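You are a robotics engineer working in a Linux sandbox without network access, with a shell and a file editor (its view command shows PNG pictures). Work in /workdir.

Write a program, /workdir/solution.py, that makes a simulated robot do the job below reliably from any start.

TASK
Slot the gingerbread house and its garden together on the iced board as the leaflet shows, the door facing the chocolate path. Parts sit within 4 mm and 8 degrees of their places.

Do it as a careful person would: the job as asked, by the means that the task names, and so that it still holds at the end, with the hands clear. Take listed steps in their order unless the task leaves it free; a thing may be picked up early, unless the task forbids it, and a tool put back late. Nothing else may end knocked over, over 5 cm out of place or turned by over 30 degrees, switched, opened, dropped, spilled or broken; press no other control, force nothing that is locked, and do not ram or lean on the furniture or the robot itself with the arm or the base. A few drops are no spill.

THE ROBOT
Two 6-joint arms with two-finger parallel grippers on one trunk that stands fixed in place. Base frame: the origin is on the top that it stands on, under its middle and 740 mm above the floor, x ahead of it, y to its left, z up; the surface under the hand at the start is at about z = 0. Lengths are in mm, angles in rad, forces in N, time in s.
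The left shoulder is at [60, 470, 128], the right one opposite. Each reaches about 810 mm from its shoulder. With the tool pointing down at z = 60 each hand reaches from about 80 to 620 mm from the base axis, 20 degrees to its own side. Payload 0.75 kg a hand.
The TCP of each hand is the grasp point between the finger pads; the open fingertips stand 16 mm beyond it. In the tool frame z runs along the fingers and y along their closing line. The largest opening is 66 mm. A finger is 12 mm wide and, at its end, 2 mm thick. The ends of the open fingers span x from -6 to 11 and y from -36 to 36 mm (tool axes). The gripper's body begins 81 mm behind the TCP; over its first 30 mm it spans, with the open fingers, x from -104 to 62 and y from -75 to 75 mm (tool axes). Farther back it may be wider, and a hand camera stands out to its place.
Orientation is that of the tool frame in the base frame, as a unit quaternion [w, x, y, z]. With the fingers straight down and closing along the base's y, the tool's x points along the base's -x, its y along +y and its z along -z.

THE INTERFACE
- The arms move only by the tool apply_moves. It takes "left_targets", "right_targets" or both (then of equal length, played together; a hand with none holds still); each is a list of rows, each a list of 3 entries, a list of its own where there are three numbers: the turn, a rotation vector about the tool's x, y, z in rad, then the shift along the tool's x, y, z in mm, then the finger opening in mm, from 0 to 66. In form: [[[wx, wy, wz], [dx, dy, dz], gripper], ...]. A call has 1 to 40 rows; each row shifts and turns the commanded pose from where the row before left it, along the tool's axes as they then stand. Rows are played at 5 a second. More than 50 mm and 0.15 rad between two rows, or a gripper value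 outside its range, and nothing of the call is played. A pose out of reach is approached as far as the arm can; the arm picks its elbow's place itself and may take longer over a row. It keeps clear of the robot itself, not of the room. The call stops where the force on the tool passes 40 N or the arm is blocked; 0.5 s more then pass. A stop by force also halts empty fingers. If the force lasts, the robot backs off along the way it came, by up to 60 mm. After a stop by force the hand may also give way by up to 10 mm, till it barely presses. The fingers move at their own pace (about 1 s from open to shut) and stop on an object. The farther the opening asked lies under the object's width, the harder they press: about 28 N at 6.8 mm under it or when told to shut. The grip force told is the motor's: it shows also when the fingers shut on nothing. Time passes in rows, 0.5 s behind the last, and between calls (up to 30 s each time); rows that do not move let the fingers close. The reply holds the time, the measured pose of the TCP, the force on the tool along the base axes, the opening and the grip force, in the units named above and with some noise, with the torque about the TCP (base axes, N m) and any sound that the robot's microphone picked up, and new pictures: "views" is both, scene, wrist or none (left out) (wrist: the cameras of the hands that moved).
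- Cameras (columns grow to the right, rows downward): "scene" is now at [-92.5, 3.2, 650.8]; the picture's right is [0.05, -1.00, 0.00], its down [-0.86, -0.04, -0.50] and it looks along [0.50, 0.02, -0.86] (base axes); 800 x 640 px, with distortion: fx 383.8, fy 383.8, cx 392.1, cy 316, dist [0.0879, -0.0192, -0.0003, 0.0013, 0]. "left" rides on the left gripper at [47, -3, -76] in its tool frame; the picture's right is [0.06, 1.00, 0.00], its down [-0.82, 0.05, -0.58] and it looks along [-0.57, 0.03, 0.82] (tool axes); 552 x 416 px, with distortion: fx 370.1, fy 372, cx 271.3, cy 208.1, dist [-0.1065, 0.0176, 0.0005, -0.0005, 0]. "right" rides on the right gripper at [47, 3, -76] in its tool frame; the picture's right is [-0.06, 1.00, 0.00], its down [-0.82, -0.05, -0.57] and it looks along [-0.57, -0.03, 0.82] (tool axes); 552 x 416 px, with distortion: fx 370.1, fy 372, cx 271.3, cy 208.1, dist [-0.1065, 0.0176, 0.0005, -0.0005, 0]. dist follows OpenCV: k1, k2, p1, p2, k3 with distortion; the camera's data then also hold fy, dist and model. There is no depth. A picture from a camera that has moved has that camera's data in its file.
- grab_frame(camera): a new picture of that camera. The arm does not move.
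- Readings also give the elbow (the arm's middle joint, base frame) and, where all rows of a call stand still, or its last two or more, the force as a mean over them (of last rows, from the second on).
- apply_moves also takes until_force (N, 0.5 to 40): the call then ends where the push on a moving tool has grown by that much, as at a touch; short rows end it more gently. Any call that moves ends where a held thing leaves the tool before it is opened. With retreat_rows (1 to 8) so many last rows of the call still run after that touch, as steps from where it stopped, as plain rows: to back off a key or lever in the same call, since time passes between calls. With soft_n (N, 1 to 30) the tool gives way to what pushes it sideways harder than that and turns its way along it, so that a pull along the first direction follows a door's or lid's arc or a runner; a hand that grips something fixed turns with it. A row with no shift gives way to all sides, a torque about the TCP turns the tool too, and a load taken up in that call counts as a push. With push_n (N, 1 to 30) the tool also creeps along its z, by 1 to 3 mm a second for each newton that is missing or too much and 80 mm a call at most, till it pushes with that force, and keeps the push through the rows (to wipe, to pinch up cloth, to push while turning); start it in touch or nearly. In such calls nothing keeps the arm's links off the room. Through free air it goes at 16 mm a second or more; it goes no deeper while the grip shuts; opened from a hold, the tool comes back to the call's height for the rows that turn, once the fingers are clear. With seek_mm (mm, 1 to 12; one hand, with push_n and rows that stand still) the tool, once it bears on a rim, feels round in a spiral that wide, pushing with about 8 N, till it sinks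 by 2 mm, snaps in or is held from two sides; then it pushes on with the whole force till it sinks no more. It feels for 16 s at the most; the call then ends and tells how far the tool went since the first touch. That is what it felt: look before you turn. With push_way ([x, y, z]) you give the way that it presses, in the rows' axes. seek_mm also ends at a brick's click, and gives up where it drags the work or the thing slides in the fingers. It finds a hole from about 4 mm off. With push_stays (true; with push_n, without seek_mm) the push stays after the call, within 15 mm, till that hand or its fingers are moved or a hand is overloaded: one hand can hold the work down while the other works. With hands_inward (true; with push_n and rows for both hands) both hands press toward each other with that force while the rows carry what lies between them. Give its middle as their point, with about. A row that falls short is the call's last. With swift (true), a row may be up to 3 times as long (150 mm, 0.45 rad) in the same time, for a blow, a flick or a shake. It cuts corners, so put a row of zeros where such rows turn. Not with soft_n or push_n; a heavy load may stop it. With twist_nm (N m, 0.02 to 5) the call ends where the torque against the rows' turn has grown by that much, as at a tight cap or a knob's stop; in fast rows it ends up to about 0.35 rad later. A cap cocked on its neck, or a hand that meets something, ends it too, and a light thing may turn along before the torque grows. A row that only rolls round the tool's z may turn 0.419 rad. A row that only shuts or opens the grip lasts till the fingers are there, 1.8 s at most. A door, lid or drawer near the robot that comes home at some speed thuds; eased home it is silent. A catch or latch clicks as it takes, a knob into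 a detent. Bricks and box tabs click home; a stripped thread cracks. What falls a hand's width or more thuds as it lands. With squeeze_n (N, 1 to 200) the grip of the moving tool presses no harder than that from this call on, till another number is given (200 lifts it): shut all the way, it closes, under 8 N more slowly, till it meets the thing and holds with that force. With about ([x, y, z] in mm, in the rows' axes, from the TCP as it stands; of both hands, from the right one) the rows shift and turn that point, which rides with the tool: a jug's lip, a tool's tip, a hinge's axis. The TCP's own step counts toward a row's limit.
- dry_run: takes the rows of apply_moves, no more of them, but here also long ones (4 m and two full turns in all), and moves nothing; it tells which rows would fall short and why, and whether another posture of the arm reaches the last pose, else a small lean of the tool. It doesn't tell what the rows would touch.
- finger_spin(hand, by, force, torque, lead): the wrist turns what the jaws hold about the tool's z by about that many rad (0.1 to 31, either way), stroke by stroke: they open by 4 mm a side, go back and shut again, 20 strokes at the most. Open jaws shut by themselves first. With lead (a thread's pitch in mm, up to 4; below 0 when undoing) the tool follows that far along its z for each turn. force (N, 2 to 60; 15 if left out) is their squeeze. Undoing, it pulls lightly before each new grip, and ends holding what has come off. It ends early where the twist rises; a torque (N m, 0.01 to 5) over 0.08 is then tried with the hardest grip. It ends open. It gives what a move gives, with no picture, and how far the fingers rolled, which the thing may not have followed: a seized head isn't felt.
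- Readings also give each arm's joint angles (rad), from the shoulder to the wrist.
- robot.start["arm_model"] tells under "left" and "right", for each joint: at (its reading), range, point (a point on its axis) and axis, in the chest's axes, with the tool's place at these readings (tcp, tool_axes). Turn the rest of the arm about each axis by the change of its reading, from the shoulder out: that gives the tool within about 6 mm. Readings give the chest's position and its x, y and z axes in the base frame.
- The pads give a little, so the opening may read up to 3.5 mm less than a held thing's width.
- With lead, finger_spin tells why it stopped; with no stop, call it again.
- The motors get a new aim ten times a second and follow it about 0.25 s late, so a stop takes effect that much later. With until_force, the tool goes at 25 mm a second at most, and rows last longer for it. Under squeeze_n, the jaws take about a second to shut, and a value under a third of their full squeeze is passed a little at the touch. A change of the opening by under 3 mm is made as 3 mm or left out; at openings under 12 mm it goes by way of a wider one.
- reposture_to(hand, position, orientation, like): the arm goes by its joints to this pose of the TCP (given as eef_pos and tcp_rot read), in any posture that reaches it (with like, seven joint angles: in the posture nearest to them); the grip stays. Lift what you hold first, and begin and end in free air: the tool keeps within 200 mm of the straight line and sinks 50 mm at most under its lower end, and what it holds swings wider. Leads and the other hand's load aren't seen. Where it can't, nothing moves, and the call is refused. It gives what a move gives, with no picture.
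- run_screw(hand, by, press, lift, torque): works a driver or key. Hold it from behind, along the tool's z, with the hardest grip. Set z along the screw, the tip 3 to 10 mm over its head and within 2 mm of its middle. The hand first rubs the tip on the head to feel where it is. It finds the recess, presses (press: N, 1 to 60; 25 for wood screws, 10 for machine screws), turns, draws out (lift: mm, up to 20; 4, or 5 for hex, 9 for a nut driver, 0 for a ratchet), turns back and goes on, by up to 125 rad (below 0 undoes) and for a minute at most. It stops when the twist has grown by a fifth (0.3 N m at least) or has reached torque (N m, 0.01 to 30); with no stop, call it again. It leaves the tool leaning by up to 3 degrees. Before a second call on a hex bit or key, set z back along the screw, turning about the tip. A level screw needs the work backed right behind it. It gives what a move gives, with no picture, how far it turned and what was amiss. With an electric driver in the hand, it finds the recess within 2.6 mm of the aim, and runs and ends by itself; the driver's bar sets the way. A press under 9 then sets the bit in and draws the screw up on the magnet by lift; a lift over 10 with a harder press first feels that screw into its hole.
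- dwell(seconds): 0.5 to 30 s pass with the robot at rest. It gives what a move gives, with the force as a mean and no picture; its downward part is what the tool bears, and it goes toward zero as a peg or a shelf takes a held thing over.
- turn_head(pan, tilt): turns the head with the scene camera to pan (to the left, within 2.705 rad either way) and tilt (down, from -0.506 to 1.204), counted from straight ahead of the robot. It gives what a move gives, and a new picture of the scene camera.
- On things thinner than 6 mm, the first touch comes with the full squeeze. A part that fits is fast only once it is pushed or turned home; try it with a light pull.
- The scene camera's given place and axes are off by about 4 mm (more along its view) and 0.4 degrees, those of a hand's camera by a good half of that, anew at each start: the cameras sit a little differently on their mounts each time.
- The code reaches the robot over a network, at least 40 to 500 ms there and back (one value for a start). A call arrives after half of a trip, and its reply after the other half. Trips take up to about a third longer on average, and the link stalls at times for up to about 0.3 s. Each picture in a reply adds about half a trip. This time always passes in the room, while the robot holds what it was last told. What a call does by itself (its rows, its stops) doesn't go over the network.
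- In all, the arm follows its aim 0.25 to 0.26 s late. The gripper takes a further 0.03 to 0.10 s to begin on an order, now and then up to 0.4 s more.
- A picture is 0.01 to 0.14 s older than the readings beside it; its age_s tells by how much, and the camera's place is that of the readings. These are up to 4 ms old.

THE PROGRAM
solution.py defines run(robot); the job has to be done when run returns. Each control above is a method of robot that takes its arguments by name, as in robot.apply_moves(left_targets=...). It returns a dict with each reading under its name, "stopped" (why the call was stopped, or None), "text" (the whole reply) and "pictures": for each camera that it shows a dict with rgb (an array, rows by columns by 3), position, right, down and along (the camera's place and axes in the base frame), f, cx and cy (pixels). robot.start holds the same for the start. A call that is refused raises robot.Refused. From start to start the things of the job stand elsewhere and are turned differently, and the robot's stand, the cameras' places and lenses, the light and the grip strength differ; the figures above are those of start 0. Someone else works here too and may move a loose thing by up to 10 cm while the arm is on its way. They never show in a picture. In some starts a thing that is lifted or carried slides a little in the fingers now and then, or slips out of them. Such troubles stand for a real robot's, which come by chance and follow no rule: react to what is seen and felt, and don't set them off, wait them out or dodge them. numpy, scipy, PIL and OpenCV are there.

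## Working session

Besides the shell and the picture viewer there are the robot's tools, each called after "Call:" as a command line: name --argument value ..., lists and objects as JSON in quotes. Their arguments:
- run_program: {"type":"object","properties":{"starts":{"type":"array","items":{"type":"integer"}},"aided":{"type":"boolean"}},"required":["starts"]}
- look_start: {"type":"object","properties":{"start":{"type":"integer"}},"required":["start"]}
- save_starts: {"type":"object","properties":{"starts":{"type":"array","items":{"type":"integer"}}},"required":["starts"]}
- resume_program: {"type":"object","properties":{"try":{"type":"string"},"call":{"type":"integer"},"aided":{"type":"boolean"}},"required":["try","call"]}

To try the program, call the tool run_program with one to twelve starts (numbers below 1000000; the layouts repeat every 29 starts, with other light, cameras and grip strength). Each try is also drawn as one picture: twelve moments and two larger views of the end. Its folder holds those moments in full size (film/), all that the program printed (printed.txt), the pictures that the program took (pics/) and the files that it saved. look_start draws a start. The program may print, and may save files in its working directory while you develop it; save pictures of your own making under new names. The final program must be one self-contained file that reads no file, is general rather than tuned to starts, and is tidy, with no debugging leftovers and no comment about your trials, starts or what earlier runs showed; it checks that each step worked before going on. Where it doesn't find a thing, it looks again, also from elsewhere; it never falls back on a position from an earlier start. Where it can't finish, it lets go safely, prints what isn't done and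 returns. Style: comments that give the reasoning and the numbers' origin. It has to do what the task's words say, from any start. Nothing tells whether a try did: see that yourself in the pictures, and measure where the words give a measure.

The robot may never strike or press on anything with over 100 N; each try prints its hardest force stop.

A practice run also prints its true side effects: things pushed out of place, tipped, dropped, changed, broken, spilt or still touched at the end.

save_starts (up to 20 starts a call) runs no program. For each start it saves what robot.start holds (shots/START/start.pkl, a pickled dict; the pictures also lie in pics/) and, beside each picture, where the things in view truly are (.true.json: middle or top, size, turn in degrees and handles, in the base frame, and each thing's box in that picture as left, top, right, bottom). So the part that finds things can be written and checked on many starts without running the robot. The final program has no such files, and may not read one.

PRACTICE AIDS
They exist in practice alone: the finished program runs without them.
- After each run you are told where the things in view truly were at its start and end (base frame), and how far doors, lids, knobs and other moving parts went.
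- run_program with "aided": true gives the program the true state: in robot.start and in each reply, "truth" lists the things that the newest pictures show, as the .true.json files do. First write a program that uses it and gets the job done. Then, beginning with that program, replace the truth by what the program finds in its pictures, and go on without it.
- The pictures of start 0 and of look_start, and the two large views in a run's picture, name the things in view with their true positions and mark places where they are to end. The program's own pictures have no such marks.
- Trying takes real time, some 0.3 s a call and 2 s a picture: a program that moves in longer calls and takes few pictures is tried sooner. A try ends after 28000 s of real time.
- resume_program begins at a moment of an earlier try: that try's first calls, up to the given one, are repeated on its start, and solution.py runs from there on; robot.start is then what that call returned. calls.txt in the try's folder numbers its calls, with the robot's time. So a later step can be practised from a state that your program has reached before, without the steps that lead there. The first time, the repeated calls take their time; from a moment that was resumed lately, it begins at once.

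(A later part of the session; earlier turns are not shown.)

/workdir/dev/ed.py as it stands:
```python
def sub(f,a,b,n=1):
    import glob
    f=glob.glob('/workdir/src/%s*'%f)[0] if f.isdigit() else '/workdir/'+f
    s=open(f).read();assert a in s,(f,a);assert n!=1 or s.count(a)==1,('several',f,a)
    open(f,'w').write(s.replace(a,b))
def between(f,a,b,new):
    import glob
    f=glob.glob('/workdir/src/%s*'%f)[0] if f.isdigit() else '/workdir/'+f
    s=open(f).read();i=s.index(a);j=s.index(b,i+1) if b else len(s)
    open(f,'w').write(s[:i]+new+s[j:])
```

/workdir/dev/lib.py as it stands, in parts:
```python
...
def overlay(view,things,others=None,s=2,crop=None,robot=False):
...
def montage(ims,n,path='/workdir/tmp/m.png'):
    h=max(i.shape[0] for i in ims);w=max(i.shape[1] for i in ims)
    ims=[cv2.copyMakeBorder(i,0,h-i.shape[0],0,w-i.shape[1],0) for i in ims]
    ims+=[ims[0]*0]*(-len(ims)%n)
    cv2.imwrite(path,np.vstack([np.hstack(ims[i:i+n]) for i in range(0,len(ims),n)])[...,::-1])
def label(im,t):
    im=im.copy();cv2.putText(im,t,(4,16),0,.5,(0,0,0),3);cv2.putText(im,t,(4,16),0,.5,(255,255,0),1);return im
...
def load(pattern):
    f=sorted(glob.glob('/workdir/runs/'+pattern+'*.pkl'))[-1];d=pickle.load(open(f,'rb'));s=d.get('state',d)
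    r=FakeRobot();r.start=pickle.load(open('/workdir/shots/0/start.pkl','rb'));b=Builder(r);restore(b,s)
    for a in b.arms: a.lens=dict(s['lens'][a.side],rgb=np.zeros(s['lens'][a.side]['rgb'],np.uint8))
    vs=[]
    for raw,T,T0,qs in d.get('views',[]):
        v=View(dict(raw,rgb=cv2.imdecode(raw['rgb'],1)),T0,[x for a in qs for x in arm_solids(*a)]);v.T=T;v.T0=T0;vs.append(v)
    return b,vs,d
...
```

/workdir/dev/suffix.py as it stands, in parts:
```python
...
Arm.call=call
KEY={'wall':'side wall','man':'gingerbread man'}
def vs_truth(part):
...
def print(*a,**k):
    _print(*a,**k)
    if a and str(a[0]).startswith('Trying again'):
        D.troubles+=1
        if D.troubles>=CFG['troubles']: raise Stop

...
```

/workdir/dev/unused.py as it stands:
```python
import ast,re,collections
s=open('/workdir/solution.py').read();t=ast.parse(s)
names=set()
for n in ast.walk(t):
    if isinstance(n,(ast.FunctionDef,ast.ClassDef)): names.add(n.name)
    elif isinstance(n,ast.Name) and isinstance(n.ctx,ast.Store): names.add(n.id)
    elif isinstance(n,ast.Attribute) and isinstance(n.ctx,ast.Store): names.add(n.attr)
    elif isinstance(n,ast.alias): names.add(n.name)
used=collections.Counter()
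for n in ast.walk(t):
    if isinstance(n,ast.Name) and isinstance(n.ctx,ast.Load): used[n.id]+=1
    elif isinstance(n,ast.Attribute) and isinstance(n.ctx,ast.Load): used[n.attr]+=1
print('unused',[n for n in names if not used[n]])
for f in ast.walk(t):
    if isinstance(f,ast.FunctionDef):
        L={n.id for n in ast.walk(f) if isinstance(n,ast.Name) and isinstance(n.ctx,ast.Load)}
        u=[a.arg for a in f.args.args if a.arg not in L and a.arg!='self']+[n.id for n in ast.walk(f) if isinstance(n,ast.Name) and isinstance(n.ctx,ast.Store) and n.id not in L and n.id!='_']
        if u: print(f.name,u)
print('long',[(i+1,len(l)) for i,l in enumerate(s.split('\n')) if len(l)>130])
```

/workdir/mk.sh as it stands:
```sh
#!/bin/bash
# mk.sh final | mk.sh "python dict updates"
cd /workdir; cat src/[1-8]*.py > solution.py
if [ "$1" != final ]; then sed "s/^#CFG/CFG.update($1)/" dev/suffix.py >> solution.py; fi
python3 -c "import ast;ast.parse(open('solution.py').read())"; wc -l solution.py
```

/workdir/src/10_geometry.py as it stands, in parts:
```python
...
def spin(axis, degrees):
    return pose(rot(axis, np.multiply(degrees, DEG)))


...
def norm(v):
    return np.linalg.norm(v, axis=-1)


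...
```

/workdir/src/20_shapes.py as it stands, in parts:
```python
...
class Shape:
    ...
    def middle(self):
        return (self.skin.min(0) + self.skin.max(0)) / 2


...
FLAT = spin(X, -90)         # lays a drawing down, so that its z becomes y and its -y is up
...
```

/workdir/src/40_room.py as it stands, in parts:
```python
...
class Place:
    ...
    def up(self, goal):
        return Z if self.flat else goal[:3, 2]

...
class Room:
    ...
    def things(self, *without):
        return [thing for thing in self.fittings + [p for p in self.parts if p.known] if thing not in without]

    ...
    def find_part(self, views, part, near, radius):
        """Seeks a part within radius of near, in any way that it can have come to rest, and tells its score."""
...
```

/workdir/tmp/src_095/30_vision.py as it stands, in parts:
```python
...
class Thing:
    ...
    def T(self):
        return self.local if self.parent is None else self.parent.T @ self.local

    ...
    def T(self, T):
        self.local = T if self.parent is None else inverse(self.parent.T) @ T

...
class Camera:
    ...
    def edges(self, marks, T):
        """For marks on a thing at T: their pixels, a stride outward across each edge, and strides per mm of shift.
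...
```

```bash
cd /workdir && cat src/40_room.py | sed -n '1,330p'; ls runs/103_start30/dbg | grep find_man
```

```text
# --------------------------------------------------------------------------- the room

FOUND = 0.42        # support from which a thing counts as seen; plain wood gives 0.1 to 0.3
# A biscuit that has fallen may lie flat, or stand or lean on any of its edges.
PLATE_RESTS = [FLAT] + [spin(X, lean) @ spin(Y, edge) for lean in (0, 22, 45, 68)
                        for edge in range(0, 360, 45 if lean > 60 else 90)]
# A roof panel or the chimney may also lie on its back, and anything may prop it up.
LEANS = np.arange(22.5, 180, 22.5)
ROOF_RESTS = [np.eye(4), *spin(X, np.r_[LEANS, -LEANS]), *spin(Y, np.r_[LEANS, -LEANS])]
CHIMNEY_RESTS = [np.eye(4), spin(X, 180), *spin(X, LEANS), *spin(Y, LEANS), *FLAT @ spin(Z, LEANS[:3])]


class Kind:
    """What is known of one sort of part: its shape, how it can rest, and where it can be pinched.
    A pinch is a point, the line along which the fingers close, the width there and a cost."""

    def __init__(self, shape, faces=(), pinches=(), rests=PLATE_RESTS, stable=(np.eye(4), FLAT), twin_sides=True, red_spot=None):
        self.shape, self.rests, self.stable = shape, rests, list(stable)        # it is set down in the stable ones only
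        self.can_lie, self.foot = np.ptp(shape.skin[:, 1]) < 10, np.ptp(shape.skin[shape.skin[:, 2] < 10, 0])
        self.heft = np.prod(np.sort(np.ptp(shape.skin, axis=0))[1:]) / 12000       # about 1 for a wall
        self.spot, self.colour = (shape.middle(), BROWN) if red_spot is None else (np.array(red_spot), RED)
        self.found = FOUND if red_spot is None else 0.35        # a lollipop has few clear edges
        self.turns = spin(Z, [0, 180] if twin_sides else [0])
        self.pinches = [((x, 0, z), Y, 8.0, 0.0) for x, z in faces] + list(pinches)

    def lies(self, T):
        return self.can_lie and abs(T[2, 2]) < 0.7


def both_sides(*points):
    return [(sense * x, z) for x, z in points for sense in (-1, 1)]


def across(x, z, width, slant=0):
    """A pinch on the rim, for a part that lies flat. It holds less surely than one on the faces."""
    return (x, 0, z), rot(Y, slant * DEG) @ X, width, 1.5


GABLE_GRIPS = dict(faces=[(0, 98), (0, 85)] + both_sides((22, 84), (42, 66), (52, 50), (28, 12)),
                   pinches=[across(x, z, 15.4) for x, z in both_sides((57.3, 20))]
                   + [across(x, z, 16, np.sign(x) * SLOPE) for x, z in both_sides(*under_apex(PEG, np.array([6, 9])))])
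KINDS = {
    "wall": Kind(wall_shape(), [(0, 74), (0, 60), (0, 16)] + both_sides((20, 72), (45, 30)),
                 [across(x, z, 16.8) for x, z in both_sides((53.6, 60))]),
    "door gable": Kind(gable_shape(True), **GABLE_GRIPS),
    "window gable": Kind(gable_shape(False), **GABLE_GRIPS),
    "roof panel": Kind(roof_shape(), rests=ROOF_RESTS, stable=[np.eye(4)], twin_sides=False,
                       pinches=[((50, 0, z), rot(Z, angle * DEG) @ X, 20, cost)
                                for angle in range(0, 180, 30) for z, cost in ((17, 0), (20, 0.5))]
                       + [((x, y, 4), Z, 8, 3) for x, y in ((16, 0), (76, 0), (46, -55), (46, 55))]),
    "chimney": Kind(chimney_shape(), rests=CHIMNEY_RESTS, stable=[np.eye(4), FLAT, spin(Y, 90)],
                    pinches=[((0, 0, z), way, width, 0) for z in (30, 22) for way, width in ((Y, 28), (X, 38))]),
    "tree": Kind(tree_shape(), [(0, 76), (0, 54), (0, 32), (0, 11)], [across(0, 10, 24), across(0, 45, 40), across(0, 67, 28.6)]),
    "man": Kind(man_shape(), [(0, 78), (0, 58), (0, 42), (0, 10)], [across(0, 46, 24.6), across(0, 79, 24.6)]),
    "snowman": Kind(snowman_shape(), [(0, 78), (0, 62), (0, 36), (0, 12)], [across(0, 34, 41.6), across(0, 62, 29.6)]),
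    "lollipop": Kind(lollipop_shape(), red_spot=(0, 0, 58), stable=[FLAT],
                     rests=[spin(X, lean) @ spin(Z, roll) for lean in range(40, 125, 16) for roll in range(0, 180, 30)],
                     pinches=[((x, 0, 60), Y, 9, abs(x) / 12) for x in (0, -12, 12)]
                     + [((0, 0, 58), rot(Y, angle * DEG) @ X, 30, 0.7 + abs(angle) / 60) for angle in (-45, -22, 0, 22, 45)]
                     + [((0, 0, z), rot(Z, angle * DEG) @ X, 6.5, cost)
                        for angle in (0, 15, 45, 90, 135, 165) for z, cost in ((33, 0.7), (15, 1.5))]),
    "fence": Kind(fence_shape(), [(0, 33), (0, 12)] + both_sides((20, 30)), [across(x, 25, 50, 90) for x in (-14.4, 0, 14.4)]),
}

# The kit comes packed: which part stands in which slot (x, y) of the rack and the tray.
RACK_SLOTS = [("wall", 0, -100), ("wall", 0, -50), ("door gable", 0, 0), ("window gable", 0, 50),
              ("snowman", 120, -100), ("man", 120, -50), ("tree", 120, 0), ("tree", 120, 50)]
TRAY_SLOTS = [("fence", 0, 0), ("fence", 0, 50)]
TRAY_HOLES = [(-27, -55), (25, -55)]
SLOT_FLOOR = 8.0
LOOSE = ["roof panel", "roof panel", "chimney", "lollipop", "lollipop"]
TABLE = (60, 620, -560, 560)        # the part of the table that the hands can work on


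class Place:
    """Where a part belongs, in the board's axes. It goes in along its own z, from depth mm up; entry mm
    before the end, point (its own axes) has to find the way. Anchors are the places and spots that it sits on."""

    def __init__(self, name, T, depth=SLOT_DEPTH, point=(0, 0, 0), anchors=(), entry=None, flat=False):
        self.name, self.T, self.point, self.anchors = name, T, np.array(point, float), anchors
        self.depth, self.entry, self.flat, self.part = depth, entry or depth, flat, None

    def up(self, goal):
        return Z if self.flat else goal[:3, 2]

    def bearers(self):
        return [anchor.part for anchor, _ in self.anchors if anchor.part]

    def ready(self):
        return len(self.bearers()) == len(self.anchors)

    def goal(self, board):
        """Its pose in the room, moved along with the anchors: they have some play in their own slots."""
        if not self.anchors or not self.ready():
            return board.T @ self.T
        spots = np.array([spot for _, spot in self.anchors], float)
        moved = np.array([apply(place.part.local @ inverse(place.T), spot) for place, spot in self.anchors])
        span, middle = spots[1] - spots[0], spots.mean(0)
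        turn = np.cross(span, moved[1] - moved[0])[2] / (span @ span)
        return board.T @ pose(rot(Z, turn), (*moved.mean(0)[:2], middle[2])) @ shift(-middle) @ self.T

    def miss(self, part, board):
        """How far the part is from this place: mm at its middle or its foot, and degrees."""
        errors = inverse(board.T @ self.T) @ part.T @ part.kind.turns
        error = errors[norm(turn_of(errors)).argmin()]
        points = np.array([part.shape.middle(), self.point])
        return norm(apply(error, points) - points).max(), norm(turn_of(error)) / DEG

    def done(self, board):
        return self.part is not None and np.less(self.miss(self.part, board), (4, 8)).all()


def leaflet_steps():
    """The leaflet's nine steps. The slots were measured on the board, which they are marked out on."""
    def in_slots(name, *spots, yaw=0):
        return [Place(name, level(x, y, BOARD_TOP - SLOT_DEPTH, yaw)) for x, y in spots]

    walls = in_slots("wall", (-45, 35), (45, 35), yaw=90)
    gables = [Place(name, level(0, y, BOARD_TOP), 80, (0, 0, 40), [(wall, (wall.T[0, 3], y, 80)) for wall in walls], 42)
              for name, y in (("door gable", -5), ("window gable", 75))]
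    roofs = [Place("roof panel", level(0, 35, BOARD_TOP + APEX, yaw) @ spin(Y, SLOPE) @ shift(X), 16, (30, 0, 0),
                   [(gable, (x, gable.T[1, 3], 130)) for gable in gables]) for yaw, x in ((0, 30), (180, -30))]
    chimney = Place("chimney", level(0, 35, 142.6), 10, (0, 0, 5), [(roof, (0, y, 148)) for roof, y in zip(roofs, (-35, 105))])
    return [walls, gables, roofs, [chimney], in_slots("tree", (-116, 60), (116, 60)),
            in_slots("man", (-112, -45)) + in_slots("snowman", (112, -45)),
            in_slots("lollipop", (-36, -75), (36, -75)), in_slots("fence", (-98, -100), (98, -100))]


class Part(Thing):
    def __init__(self, name, T=np.eye(4), parent=None):
        super().__init__(name, KINDS[name].shape, T, parent)
        self.kind, self.place, self.known = KINDS[name], None, False

    def holder(self):
        return self.parent if isinstance(self.parent, Arm) else None


class Room:
    """Where everything is thought to be."""

    def __init__(self):
        self.board, self.leaflet = Thing("board", board_shape()), Thing("leaflet", leaflet_shape())
        self.rack = Thing("rack", stand_shape(-78, 163, -130, 80))
        self.tray = Thing("tray", stand_shape(-50, 210, -156, 77))
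        self.fittings, self.rough = [], set()       # those found so far, and those seen only from afar
        self.shoves = []                            # the ways in which the tray has been pushed
        self.slots = [(name, level(x, y, SLOT_FLOOR), stand) for stand, slots in
                      ((self.rack, RACK_SLOTS), (self.tray, TRAY_SLOTS)) for name, x, y in slots]
        self.parts = [Part(*slot) for slot in self.slots] + [Part(name) for name in LOOSE]
        self.steps = leaflet_steps()
        self.places = list(itertools.chain(*self.steps))
        self.slots += [(place.name, place.T, self.board) for place in self.places]
        self.slots += [("lollipop", level(x, y, SLOT_FLOOR, yaw), self.tray) for x, y in TRAY_HOLES for yaw in range(0, 180, 15)]

    def things(self, *without):
        return [thing for thing in self.fittings + [p for p in self.parts if p.known] if thing not in without]

    def riders(self, stand):
        return [part for part in self.parts if part.parent is stand]

    def put_in_order(self):
        """Within a step the place farther from the tray goes first, so that the nearer one can serve as a stopover."""
        for step in self.steps:
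            step.sort(key=lambda place: -(self.board.T @ place.T)[:2, 3].sum())
        self.places = list(itertools.chain(*self.steps))

    def forerunners(self, place):
        """The parts that will be built in before this place's turn."""
        return [Part(other.name, self.board.T @ other.T) for other in self.places[:self.places.index(place)]]

    def bears(self, place):
        return any(anchor is place and other.part for other in self.places for anchor, _ in other.anchors)

    def free_slots(self, part):
        """Where the part can stand in the garden for a while; a round hole takes it at any turn."""
        stops = []
        for place in self.places:
            slack = KINDS[place.name].foot - part.kind.foot
            if place.name == part.name == "lollipop":
                stops += list(place.T @ spin(Z, np.arange(0, 180, 30)))
            elif not place.anchors and part.kind.can_lie and part.kind.foot > 20 and -1 < slack < 30:
                spare = max(round(slack / 2) - 3, 0)
                stops += [place.T @ shift(along * X) for along in {0, -spare, spare}]
        stops = np.reshape(stops, (-1, 4, 4))
        stops = stops[overlap(part.shape, shift(SLOT_DEPTH * Z) @ self.board.T @ stops, self.things(part, self.board)) < -3]
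        return [Place(part.name, T) for T in stops]

    def in_the_way(self, part):
        """Whether a loose part lies on the board or so near that the garden would hem it in."""
        near = gaps(apply(part.T, part.shape.skin)[None], 0, self.board.solids())[0] < 30
        return bool(part.holder()) or near and part.kind.lies(part.T)

    def relief(self, without):
        """A function for the height of what lies under points: a stand, the board, a flat part or the table."""
        xs, ys = np.arange(TABLE[0] - 90, TABLE[1] + 90, 2), np.arange(TABLE[2] - 90, TABLE[3] + 90, 2)
        heights = np.zeros((len(xs), len(ys)))
        for thing in self.things(without, self.leaflet):
            points = apply(thing.T, thing.shape.skin)
            if points[:, 2].max() < 50:
                top = np.median(points[points[:, 2] > np.median(points[:, 2]) - 0.1, 2])
                cover = np.zeros(heights.shape, np.uint8)
                cv2.fillConvexPoly(cover, cv2.convexHull(np.int32((points[:, 1::-1] - (ys[0], xs[0])) / 2)), 1)
                heights = np.maximum(heights, cv2.erode(cover, np.ones((5, 5))) * top)
        limit = np.array(heights.shape) - 1
        return lambda at: heights[tuple(np.moveaxis(np.clip((at[..., :2] - (xs[0], ys[0])) / 2, 0, limit).astype(int), -1, 0))]

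    def suspects(self, view):
        """Patches of biscuit brown or sweet red that nothing known accounts for, largest first: points 15 mm over the table."""
        patches = view.discounting(self.things()).patches([BROWN, RED])
        _, _, sizes, middles = cv2.connectedComponentsWithStats(cv2.morphologyEx(patches, cv2.MORPH_CLOSE, np.ones((3, 3))))
        rays = np.column_stack([(middles - view.centre) / view.focal, np.ones(len(middles))]) @ view.T[:3, :3].T
        depths = (15 - view.T[2, 3]) / np.minimum(rays[:, 2], -1e-3)
        points, areas = view.T[:3, 3] + rays * depths[:, None], sizes[:, cv2.CC_STAT_AREA] * (depths / view.focal[0]) ** 2
        # A sweet on a wall covers some 40 square mm, a lollipop's disc 250 to 700.
        keep = (areas > 130) & (points[:, :2] > TABLE[::2]).all(1) & (points[:, :2] < TABLE[1::2]).all(1)
        keep &= ~hidden(points - 30 * X, view.T[:3, 3], self.leaflet.solids(), 0)
        keep[0] = False
        return points[keep][np.argsort(-areas[keep])]

    def pick(self, part, arm):
        self.lose(part)
        part.ride(arm)
        part.known, arm.load = True, part

    def lose(self, part):
        if part.place:
            part.place.part = part.place = None
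        part.ride(None)
        part.known = False

    def note(self, part):
        """Notes what a part that is at rest rides on, and the place that it sits in."""
        self.lose(part)
        part.known = True
        if part.kind.lies(part.T):      # pictures from above leave some mm of doubt about its height; the ground does not
            skin = apply(part.T, part.shape.skin)
            height = (skin[:, 2] - self.relief(part)(skin)).min()
            part.T = shift(-height * (abs(height) < 8) * Z) @ part.T
        for stand in (self.board, self.rack, self.tray):
            if stand.shape.solids[0][0].distance(apply(inverse(stand.T), part.middle() * (1, 1, 0))) < 1:
                part.ride(stand)
        for place in self.places:
            if place.name == part.name and not place.part and np.less(place.miss(part, self.board), (15, 20)).all():
                part.place, place.part = place, part

    def group(self, thing):
        """A fitting with all that is slotted into it as one thing, and the other things."""
        members = [thing] + [part for part in self.riders(thing) if part.place or part.name not in LOOSE]
        return Thing(thing.name, joined(members, thing.T), thing.T), self.things(*members)

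    def refit(self, views, thing):
        """Follows a small shift of a fitting, if that plainly suits the pictures better, and tells if it was seen."""
        group, others = self.group(thing)
        before = joint_support(views, group, others)
        after = locate(views, group, others, Doubt(group, group.T, (3, 3, 0.05), (0.02, 0.02, 1)))
        if after > max(FOUND, before + 0.05):
            thing.T = flattened(group.T)
        return max(before, after) > FOUND

    def seek_fitting(self, views, thing, spots, yaws):
        """Seeks a fitting at all these spots and turns, and tells if it was seen."""
        group, others = self.group(thing)
        poses = (shift(spots)[:, None] @ spin(Z, yaws)).reshape(-1, 4, 4)
        seen = hunt([view.discounting(others) for view in views], group, others, poses, (4, 4, 1), (0.2, 0.2, 2), 8) > 0.3
        if seen:
            thing.T = flattened(group.T)
        return seen

    def find_fitting(self, view, thing):
        """Finds the board, the leaflet or a stand in an overview, and tells if its place is known.
        A stand is told by what it carries; when it is empty, it no longer matters."""
        riders = [part for part in self.riders(thing) if part.name not in LOOSE]
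        stand = thing in (self.rack, self.tray)
        if thing in self.fittings and (self.refit([view], thing) or stand and not riders):
            return True
        step = 4.5 if stand else 8.5
        spots = grid(np.arange(TABLE[0], TABLE[1] + 60, step), np.arange(*TABLE[2:], step), [0])
        if stand:
            spots = spots[view.discounting(self.group(thing)[1]).near_patch(spots + 30 * Z, BROWN, 20)]
        if self.seek_fitting([view], thing, spots, np.arange(0, 360, 5) if thing is self.board else np.arange(-135, -44, 3.5)):
            self.fittings += [thing] * (thing not in self.fittings)
            self.rough.add(thing)
            for part in riders:
                part.known = True
        return thing in self.fittings

    def find_part(self, views, part, near, radius):
        """Seeks a part within radius of near, in any way that it can have come to rest, and tells its score."""
        views, ground, kind = [view.discounting(self.things(part)) for view in views], self.relief(part), part.kind

        def plausible(points):
            near_colour = [view.near_patch(points, kind.colour, 10 if kind.can_lie else 22) for view in views]
            return np.all(near_colour, 0) | (part.name == "chimney")        # from above, that shows only its white cap

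        spots = grid(*2 * [np.arange(-radius, radius, 4)], [0]) + (*near[:2], 0)
        spots = spots[np.any([plausible(spots + height * Z) for height in (5, 20, 35, 50, 65)], 0)]
        poses = [np.array([part.T] + [stand.T @ T for name, T, stand in self.slots if name == part.name])]
        for turned in (spin(Z, np.arange(0, 360, 9))[:, None] @ np.array(kind.rests) @ shift(-kind.spot)).reshape(-1, 4, 4):
            feet = spots[:, None] + apply(turned, part.shape.skin[::1 + len(part.shape.skin) // 30])
            settled = spots + Z * (ground(feet) - feet[..., 2]).max(1)[:, None]
            poses.append(shift(settled) @ turned)
        poses = np.concatenate(poses)
        if part.name == "roof panel":       # on its back it has the same outline, but shows no red
            red = np.all([view.near_patch(apply(poses, kind.spot), RED, 25) for view in views], 0)
            poses = poses[(poses[:, 2, 2] > -0.5) | ~red]
        return hunt(views, part, self.things(part), poses[plausible(apply(poses, kind.spot))], 2.5, 6, 11)


1560_078_find_man.jpg
1560_078_find_man.pkl
1656_079_find_man.jpg
1656_079_find_man.pkl
1662_080_find_man.jpg
1662_080_find_man.pkl
1664_081_find_man.jpg
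1664_081_find_man.pkl
1690_082_find_man.jpg
1690_082_find_man.pkl
1692_083_find_man.jpg
1692_083_find_man.pkl
1707_084_find_man.jpg
1707_084_find_man.pkl
1717_085_find_man.jpg
1717_085_find_man.pkl
1719_086_find_man.jpg
1719_086_find_man.pkl
1729_087_find_man.jpg
1729_087_find_man.pkl
```

```bash
cd /workdir && cat dev/lib.py; cat dev/f1.py; grep -v '^$' runs/103_start30/printed.txt | sed -n '/DROP man/,$p' | head -30 | cut -c1-170
```

```text
import sys,pickle,glob,time,json
sys.path.insert(0,'/workdir/dev')
for f in sorted(glob.glob('/workdir/src/[1-8]*.py')): exec(compile(open(f).read(),f,'exec'))
np.set_printoptions(suppress=True,linewidth=200,precision=2)
def overlay(view,things,others=None,s=2,crop=None,robot=False):
    im=cv2.resize(view.rgb,None,fx=s,fy=s,interpolation=cv2.INTER_CUBIC)
    for t in things:
        m=view.visible_marks(t,others if others is not None else things)
        if not len(m): continue
        uv,n,_=view.edges(m,t.T);off,cl=view.match(m,uv,n,2)
        for p,o,c in zip(uv,off,cl):
            col=(0,255,0) if c>0 and abs(o)<.8 else (255,255,0) if c>0 else (255,0,255)
            cv2.circle(im,tuple(np.round(((p+.5)*s-.5)*8).astype(int)),8,col,-1,cv2.LINE_AA,3)
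    if robot:
        g=grid(np.arange(0,view.size[0],6),np.arange(0,view.size[1],6));P=np.c_[(g-view.centre)/view.focal,np.ones(len(g))]*900
        for p in g[hidden(P,np.zeros(3),view.robot,1.5)]: cv2.circle(im,tuple((p*s).astype(int)),1,(0,160,255),-1)
    if crop is not None:
        c=view.pixels(apply(inverse(view.T),crop[0]))*s;w,h=crop[1:]
        im=cv2.getRectSubPix(im,(w,h),(float(round(c[0]))+.5*(w%2==0),float(round(c[1]))+.5*(h%2==0)))
    return im
def montage(ims,n,path='/workdir/tmp/m.png'):
    h=max(i.shape[0] for i in ims);w=max(i.shape[1] for i in ims)
    ims=[cv2.copyMakeBorder(i,0,h-i.shape[0],0,w-i.shape[1],0) for i in ims]
    ims+=[ims[0]*0]*(-len(ims)%n)
    cv2.imwrite(path,np.vstack([np.hstack(ims[i:i+n]) for i in range(0,len(ims),n)])[...,::-1])
def label(im,t):
    im=im.copy();cv2.putText(im,t,(4,16),0,.5,(0,0,0),3);cv2.putText(im,t,(4,16),0,.5,(255,255,0),1);return im
def logview(l):
    side=l['side'];p=l['o']['pictures'][side];o=l['o']
    rs=hand_solids(l['T'],o[side+'_finger_gap'])
    rs=hand_solids(l['Tc']@inverse(camera_pose(p))@read_tool(o,side),o[side+'_finger_gap'])
    if l.get('holder') is not None: rs+=hand_solids(l['holder'],o[('left' if side=='right' else 'right')+'_finger_gap'])
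    return View(p,l['Tc'].copy(),rs)
def truth_of(o):
    t=o['truth'];return t['things'] if isinstance(t,dict) else t

LEAF={0:(517,-199,-85),1:(527,-233,-87),2:(516,-236,-90),3:(526,-259,-87),4:(518,-231,-91),5:(514,-301,-86),6:(533,-308,-85),7:(505,-293,-91),8:(513,-254,-96),9:(535,-297,-88),10:(492,-294,-91),11:(518,-285,-92),12:(523,-273,-87),13:(526,-235,-88),14:(524,-247,-95),15:(497,-262,-89),16:(470,-244,-87),17:(510,-232,-94),18:(519,-269,-94),19:(514,-289,-88),20:(461,-283,-91),21:(526,-224,-92),22:(467,-311,-87),23:(505,-288,-81),24:(502,-281,-98),25:(488,-241,-91),26:(497,-293,-89),27:(525,-224,-87),28:(509,-226,-92)}
def true_room(n):
    tr=json.load(open(f'/workdir/shots/{n}/pics/000_scene.true.json'))['things'];room=Room()
    def named(k): return [t for t in tr if k in t['name']]
    b=named('iced')[0];room.board.T=level(*b['centre'][:2],0,b['yaw'])
    d=named('door')[0];room.rack.T=level(*d['centre'][:2],0,d['yaw'])
    f=min(named('fence'),key=lambda t:t['centre'][0]);room.tray.T=level(*f['centre'][:2],0,f['yaw'])
    x,y,a=LEAF[n];room.leaflet.T=level(x,y,0,a)
    room.fittings=[room.board,room.leaflet,room.rack,room.tray]
    for p,t in zip(room.parts[10:],named('roof')+named('chim')+named('lolli')):
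        R=spin(Z,t['yaw'])@spin(X,t['tilt'])
        if p.name=='chimney' and t['tilt']>80 and t['centre'][2]>16: R=spin(Z,t['yaw'])@spin(Y,90)
        p.T=shift(t['centre'])@R@shift(-p.shape.middle())
    for p in room.parts: p.known=True
    return room
def desc(g):
    return '%s w%.0f z%s x%s b%d c%.1f'%(apply(g['T'],PINCH).round(),g['width'],g['T'][:3,2].round(1),g['T'][:3,0].round(1),g['back'],g['cost'])
def why(room,side,part,P,lift,top=3):
    res=[]
    for g in all_grips(part.kind):
        tool=P@g['T'];qs=solve_joints(side,np.array([tool,tool@shift(-g['back']*Z),shift(lift)@tool]))
        if joint_room(qs[0])<-0.1: continue
        op=np.array([g["width"]+SPARE]*2+[g['width']])
        c=clearance(side,qs,op,solids_of(room.things(part)))
        res.append((min(c.min(),100*joint_room(qs).min()),g,qs,op,c))
    for _,g,qs,op,c in sorted(res,key=lambda r:-r[0])[:top]:
        k=c.argmin();d={t.name:clearance(side,qs[k,None],op[k],t.solids())[0] for t in room.things(part)};d['room']=clearance(side,qs[k,None],op[k],[])[0]-.001
        print('     ',side,desc(g),'gaps',c.round(1),min(d,key=d.get),'room',joint_room(qs).round(2),qs[joint_room(qs).argmin()].round(1))

class FakeRobot: Refused=Exception
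_sfx=open('/workdir/dev/suffix.py').read()
exec(_sfx[_sfx.index('Room.all_places='):_sfx.index('def keep(')])
def load(pattern):
    f=sorted(glob.glob('/workdir/runs/'+pattern+'*.pkl'))[-1];d=pickle.load(open(f,'rb'));s=d.get('state',d)
    r=FakeRobot();r.start=pickle.load(open('/workdir/shots/0/start.pkl','rb'));b=Builder(r);restore(b,s)
    for a in b.arms: a.lens=dict(s['lens'][a.side],rgb=np.zeros(s['lens'][a.side]['rgb'],np.uint8))
    vs=[]
    for raw,T,T0,qs in d.get('views',[]):
        v=View(dict(raw,rgb=cv2.imdecode(raw['rgb'],1)),T0,[x for a in qs for x in arm_solids(*a)]);v.T=T;v.T0=T0;vs.append(v)
    return b,vs,d
def dT(A,B,p):
    d=drift(A@inverse(B),p);return '%s %s'%(d[:3],d[3:]/DEG)
def views_at(run,b,lo,hi):
    """hand pictures of a run taken in calls lo..hi, as Views; sets the arms to the last of them"""
    C=pickle.load(open('/workdir/runs/%s/calls.pkl'%run,'rb'));out=[];last={}
    P=[(f,json.load(open(f))) for f in sorted(glob.glob('/workdir/runs/%s/pics/*t.json'%run))]
    for c in C:
        if c[0]>hi: break
        a=b.arms[c[1]=='right'];a.q,a.motors,a.gap=c[3],c[4],c[6];a.T=forward(a.side,a.q)
        if c[0]<lo: continue
        pos=(forward(a.side,a.motors)@a.mount)[:3,3]
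        d,f,j=min(((norm(j['position']-pos),f,j) for f,j in P if a.side in f.split('/')[-1]),key=lambda x:x[0])
        if d<2.5: last[f]=(c[0],b.view(dict(j,rgb=cv2.imread(f[:-4]+'png')[...,::-1].copy()),a.T@a.camera),a.side)
    return sorted(last.values(),key=lambda x:x[0])
from lib import *
def do(room,place,parts,aside=False):
    s=''
    for leg in range(4):
        t=time.time()
        rs=[(find_route(room,p,place,aside),p) for p in parts()]
        r,p=min(rs,key=lambda x:x[0].cost)
        if r is NO_ROUTE:
            s+='??';p=[p for p in parts() if not p.place][0];break
        s+='%s%.0f%s'%(r.side[0].upper(),r.cost,'' if r.target is place else 't' if r.target.flat else 's')
        if V: print('   ',p.name,r.side,'%.1f'%r.cost,desc(r.grip),(room.board.T@r.target.T)[:3,3],'%.1fs'%(time.time()-t))
        p.T=room.board.T@r.target.T;room.note(p)
        if aside or r.target is place: return s
    if not aside: p.T=room.board.T@place.T;room.note(p)
    return s
V='v' in sys.argv
if __name__=='__main__':
  for n in [int(a) for a in sys.argv[1:] if a!='v']:
    room=true_room(n);out=[];t=time.time();room.put_in_order()
    for p in room.parts[10:]: room.note(p)
    for p in room.parts[10:]:
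        if room.in_the_way(p): out.append('[%s:%s]'%(p.name[:3],do(room,[q for q in room.places if q.name==p.name][0],lambda:[p],True)))
    for k,place in enumerate(room.places):
        out.append(place.name[:3]+':'+do(room,place,lambda:[p for p in room.parts if p.name==place.name and p.place not in room.places[:k]]))
    print(n,' '.join(out),'%.0fs'%(time.time()-t),flush=True)
1516 2428 1780s    DROP man [ -1.1 -78.8  39.4]
Trying again: dropped on purpose.
1521 2434 1783s  RECOVER
1522 2436 1783s   LOSE man
1525 2439 1784s   open left from 0.0/12 to 15.0/0
1536 2452 1791s   fitting board True [338.7  40.3] -92.4 0.58/1636
1536 2452 1791s   fitting leaflet True [ 524.4 -234.9] -87.4 0.53/625
1536 2452 1791s   fitting rack True [365.7 399.8] -91.0 0.71/300
1536 2452 1791s   fitting tray True [ 360.4 -198.1] -90.6 0.65/506
1537 2454 1793s   fitting board True [338.7  40.3] -92.4 0.58/1636
1537 2454 1793s   fitting leaflet True [ 524.4 -234.9] -87.4 0.53/625
1537 2454 1793s   fitting rack True [365.7 399.8] -91.0 0.71/300
1537 2454 1793s   fitting tray True [ 360.4 -198.1] -90.6 0.65/506
1537 2454 1793s   overview
1537 2454 1793s   identify at [329.2 211.3  15. ]
1544 2469 1802s    find man 0.32 [310.7 209.3  42. ] est-true [-5.3 10.3  1. ] tilt 83/52 yaw -84/-91 2s
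1544 2469 1802s   identify at [317.9 403.3  15. ]
1548 2485 1810s    find man 0.10 [273.5 449.9  18.5] est-true [-42.5 250.9 -22.5] tilt 85/52 yaw 17/-91 1s
1548 2485 1810s   identify at [267.7 397.3  15. ]
1552 2499 1815s    find man 0.00 [273.5 449.9  18.5] est-true [-42.5 250.9 -22.5] tilt 85/52 yaw 17/-91 0s
1552 2499 1815s   identify at [367.3 378.5  15. ]
1556 2511 1821s    find man 0.00 [273.5 449.9  18.5] est-true [-42.5 250.9 -22.5] tilt 85/52 yaw 17/-91 0s
1556 2511 1821s   identify at [297.7 188.4  15. ]
1560 2522 1830s    find man 0.41 [310.1 201.3  48.7] est-true [-5.9  2.3  7.7] tilt 94/52 yaw -50/-91 3s
1562 2530 1837s    find man 0.31 [311.9 192.   43.6] est-true [-4.1 -7.   2.6] tilt 87/52 yaw -82/-91 3s
1562 2530 1837s   identify at [ 289.5 -194.9   15. ]
1570 2556 1847s    find man 0.00 [311.9 192.   43.6] est-true [-4.1 -7.   2.6] tilt 87/52 yaw -82/-91 0s
1570 2556 1847s   identify at [ 452.4 -199.    15. ]
1574 2571 1853s    find man 0.00 [311.9 192.   43.6] est-true [-4.1 -7.   2.6] tilt 87/52 yaw -82/-91 0s
1574 2571 1853s   identify at [304.9 153.5  15. ]
```

```bash
cd /workdir && cat > tmp/a.py <<'EOF'
from lib import *
ims=[]
for k in ('1560','1719','1729'):
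    b,views,d=load('103_start30/dbg/'+k)
    part=[p for p in b.room.parts if p.name=='man'][0]
    for v in views[:2]: ims.append(label(overlay(v,[part],b.room.things(),1),k))
    print(k,len(views),d['near'])
montage(ims,3)
EOF
./py tmp/a.py; grep -n "def hunt" -A48 src/30_vision.py; grep -n "def identify" -A50 src/70_team.py
```

```text
1560 2 [297.66 188.36  15.  ]
1719 3 [312.54 199.84  47.01]
1729 2 [303.51 156.8   15.  ]
302:def hunt(views, thing, others, poses, shifts, turns, give, tries=8):
303-    """Finds the thing near one of very many poses, which more and more marks thin out. It may not stick
304-    deeper than give in what else is known. It tells how well both edges and colours suit it, from 0 to 1."""
305-    marks = np.random.default_rng(0).permutation(thing.shape.marks)
306-    for used, count in ((80, 5000), (500, 1000)):
307-        poses = poses[ranked(views, [marks[:used]] * len(views), poses, 3, count)] if len(poses) else poses
308-    poses = poses[overlap(thing.shape, poses, others) < give]
309-    results = [(0.0, thing.T)]
310-    for thing.T in poses[unlike(poses, thing.shape, 8, tries)]:
311-        support = locate(views, thing, others, Doubt(thing, shift(thing.middle()), shifts, turns))
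312-        colours = np.mean([view.contrast(view.visible_marks(thing, others), thing.T[None], np.float32(2))
313-                           for view in views])
314-        results.append((np.sqrt(support * max(colours, 0)), thing.T))
315-    score, thing.T = max(results, key=lambda result: result[0])
316-    return score
317-
318-
319-def camera_doubt(camera):
320-    """What is left after calibration: the arm's play and sag."""
321-    return Doubt(camera, camera.T, 1.0, 0.3)
322-
323-
324-def information(camera, subject, landmarks, others):
325-    """What a picture would tell of the subject's pose, when the landmarks have to fix the camera's own."""
326-    doubts = [Doubt(subject, shift(subject.middle()), 1, 1), camera_doubt(camera)]
327-    H = np.diag(np.r_[np.zeros(6), doubts[1].sigma ** -2])
328-    for thing in [subject] + landmarks:
329-        marks = camera.visible_marks(thing, others)
330-        if len(marks):
331-            points, gain = apply(thing.T, marks["point"]), camera.edges(marks, thing.T)[2]
332-            J = np.hstack([doubt.slopes(camera, thing, points, gain) for doubt in doubts])
333-            H += J.T @ J / 3.0 ** 2         # neighbouring marks err alike, so each counts as 3 strides
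334-    return H[:6, :6] - H[:6, 6:] @ np.linalg.solve(H[6:, 6:], H[6:, :6])
335-
336-
254:    def identify(self, spot):
255-        """Finds out which of the missing parts lies near spot, and returns the pictures taken for it."""
256-        room, arm = self.room, self.nearest_arm(spot)
257-
258-        def look_at(subject, count, views=()):
259-            views = self.observe(arm, subject, count, views=views, distances=(200, 240), lowest=28 if views else 44)
260-            for view in views[-count:]:
261-                fit([view], room.things(), room.things(), [camera_doubt(view)])
262-            return views
263-
264-        views = look_at(Part("chimney", shift(spot - 15 * Z)), 2)
265-        missing = {part.name: part for part in room.parts if not part.known}.values()
266-        if views:
267-            room.refit(views, room.leaflet)
268-            score, part = max(((room.find_part(views, part, spot, 50), part) for part in missing), key=lambda s: s[0])
269-            if 0.35 < score < 0.7:
270-                views = look_at(part, 1, views)
271-                score = room.find_part(views, part, apply(part.T, part.kind.spot), 25)
272-            if score > 0.5:
273-                room.note(part)
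274-        return views
275-
276-
```

View /workdir/tmp/m.png

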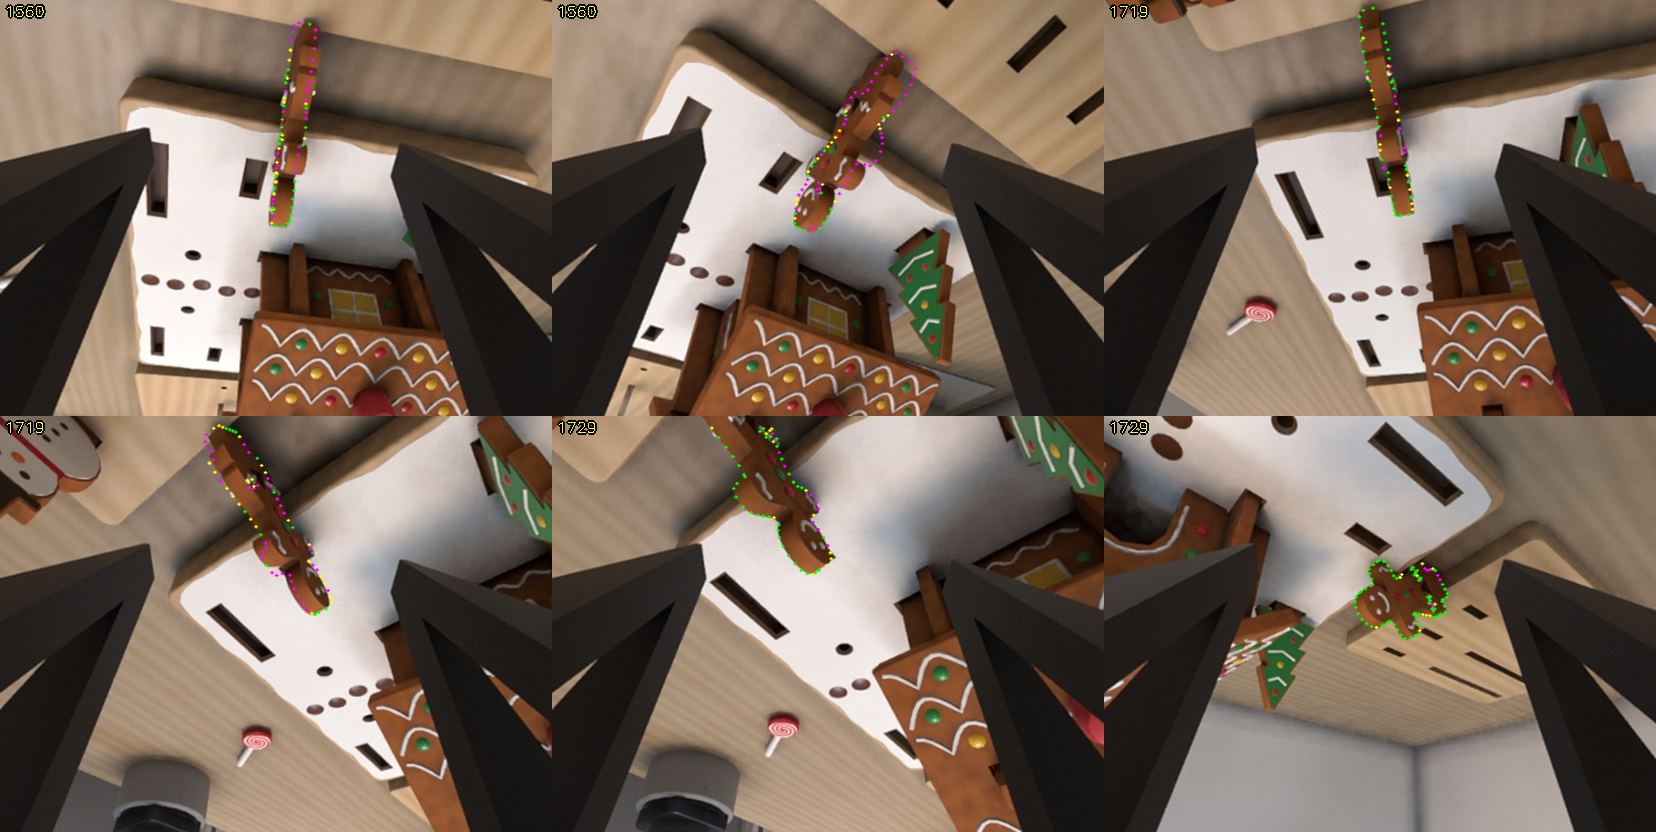

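```bash
cd /workdir && cat > tmp/e.py <<'EOF'
from ed import *
sub('40',"""# A biscuit that has fallen may lie flat, or stand or lean on any of its edges.
PLATE_RESTS = [FLAT] + [spin(X, lean) @ spin(Y, edge) for lean in (0, 22, 45, 68)
                        for edge in range(0, 360, 45 if lean > 60 else 90)]
# A roof panel or the chimney may also lie on its back, and anything may prop it up.
LEANS = np.arange(22.5, 180, 22.5)
""","""# A biscuit that has fallen may lie flat, stand on its rim at any turn, or lean on any of its edges.
LEANS = np.arange(22.5, 180, 22.5)
PLATE_RESTS = [FLAT, *spin(Y, np.r_[0, LEANS, 180])] + [spin(X, lean) @ spin(Y, edge) for lean in (22, 45, 68)
                                                        for edge in range(0, 360, 45 if lean > 60 else 90)]
# A roof panel or the chimney may also lie on its back, and anything may prop it up.
""")
EOF
cat > tmp/a.py <<'EOF'
from lib import *
from concurrent.futures import ProcessPoolExecutor
def one(f):
    b,views,d=load(f[len('/workdir/runs/'):-4]);name=f.split('_find_')[1][:-4].replace('_',' ')
    tr=[t for t in d['truth'] if {'man':'gingerbread man'}.get(name,name) in t['name']]
    part=[p for p in b.room.parts if p.name==name and not p.known]
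    if not part or not tr: return f
    part=part[0];part.T=np.eye(4);t0=time.time()
    s=b.room.find_part(views,part,d['near'],50 if len(views)==2 else 25)
    t=min(tr,key=lambda t:norm(t['centre']-part.middle()))
    return '%s %.2f %s tilt %.0f/%.0f %.0fs'%(f[14:-4],s,(part.middle()-t['centre']).round(0),np.degrees(np.arccos(part.T[2,2])),t['tilt'],time.time()-t0)
fs=[f for k in ('man','snowman','tree') for f in sorted(glob.glob('/workdir/runs/103_*/dbg/*_find_%s.pkl'%k))]
with ProcessPoolExecutor(8) as e:
    for r in e.map(one,fs): print(r)
EOF
./py tmp/e.py && time ./py tmp/a.py
```

```text
103_start30/dbg/1560_078_find_man 0.77 [-4. -2. -1.] tilt 53/52 12s
103_start30/dbg/1656_079_find_man 0.11 [ -14. -152.    6.] tilt 92/52 6s
103_start30/dbg/1662_080_find_man 0.73 [-4. -1. -1.] tilt 52/52 8s
103_start30/dbg/1664_081_find_man 0.74 [-4. -1. -0.] tilt 52/52 10s
103_start30/dbg/1690_082_find_man 0.00 [-316. -199.    4.] tilt 0/52 0s
103_start30/dbg/1692_083_find_man 0.71 [-4. -1. -0.] tilt 53/52 11s
103_start30/dbg/1707_084_find_man 0.20 [-5. 82. 12.] tilt 3/52 0s
103_start30/dbg/1717_085_find_man 0.77 [-4. -1. -1.] tilt 52/52 12s
103_start30/dbg/1719_086_find_man 0.78 [-4. -1. -0.] tilt 52/52 11s
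103_start30/dbg/1729_087_find_man 0.78 [-4. -1. -0.] tilt 52/52 10s
103_start31/dbg/1549_062_find_man 0.74 [ 4.  3. -0.] tilt 64/64 10s
103_start35/dbg/1288_070_find_man 0.72 [ 1.  3. -0.] tilt 0/0 9s
103_start16/dbg/1384_068_find_snowman 0.67 [-6.  3. -1.] tilt 0/0 8s
103_start16/dbg/1386_069_find_snowman 0.68 [-6.  2. -1.] tilt 0/0 9s
103_start18/dbg/0883_049_find_snowman 0.70 [-3. -2. -0.] tilt 107/108 8s
103_start18/dbg/0885_050_find_snowman 0.69 [-3. -2. -0.] tilt 107/108 10s
103_start19/dbg/1311_072_find_snowman 0.74 [-1.  1. -1.] tilt 61/61 10s
103_start16/dbg/0986_053_find_tree 0.56 [-5.  3.  1.] tilt 1/0 8s
103_start16/dbg/0988_054_find_tree 0.66 [-5.  3. -0.] tilt 0/0 10s
103_start19/dbg/0902_052_find_tree 0.60 [4. 3. 3.] tilt 85/87 9s
103_start19/dbg/0904_053_find_tree 0.62 [ 1. -0.  1.] tilt 86/87 9s
103_start20/dbg/1149_060_find_tree 0.67 [-7. -0.  1.] tilt 1/0 7s
103_start20/dbg/1151_061_find_tree 0.66 [-6.  1. -1.] tilt 0/0 7s
103_start37/dbg/0957_052_find_tree 0.65 [ 9. -3. -1.] tilt 1/0 7s
103_start37/dbg/0959_053_find_tree 0.68 [ 9. -4. -1.] tilt 1/0 6s
real	0m29.024s
user	0m54.499s
sys	0m1.890s
```

```bash
cd /workdir && ./mk.sh final && python3 dev/unused.py; grep -nE "open\(|pickle|truth|/workdir|print\(" solution.py; grep -nEi "(#|\"\"\").*(trial|earlier run|start [0-9]|tries|debug|todo)" solution.py; cp solution.py tmp/sol_104.py
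```

```text
2441 solution.py
unused ['_', 'numpy']
long [(1856, 131)]
2352:                print(f"Trying again: {trouble}.")
2429:            print(f"Trying again: {trouble}.")
2438:        print(f"Giving up: {trouble}.")
2441:    print("Not in place: " + ", ".join(missing) + "." if missing else "The house and its garden are built.")
```

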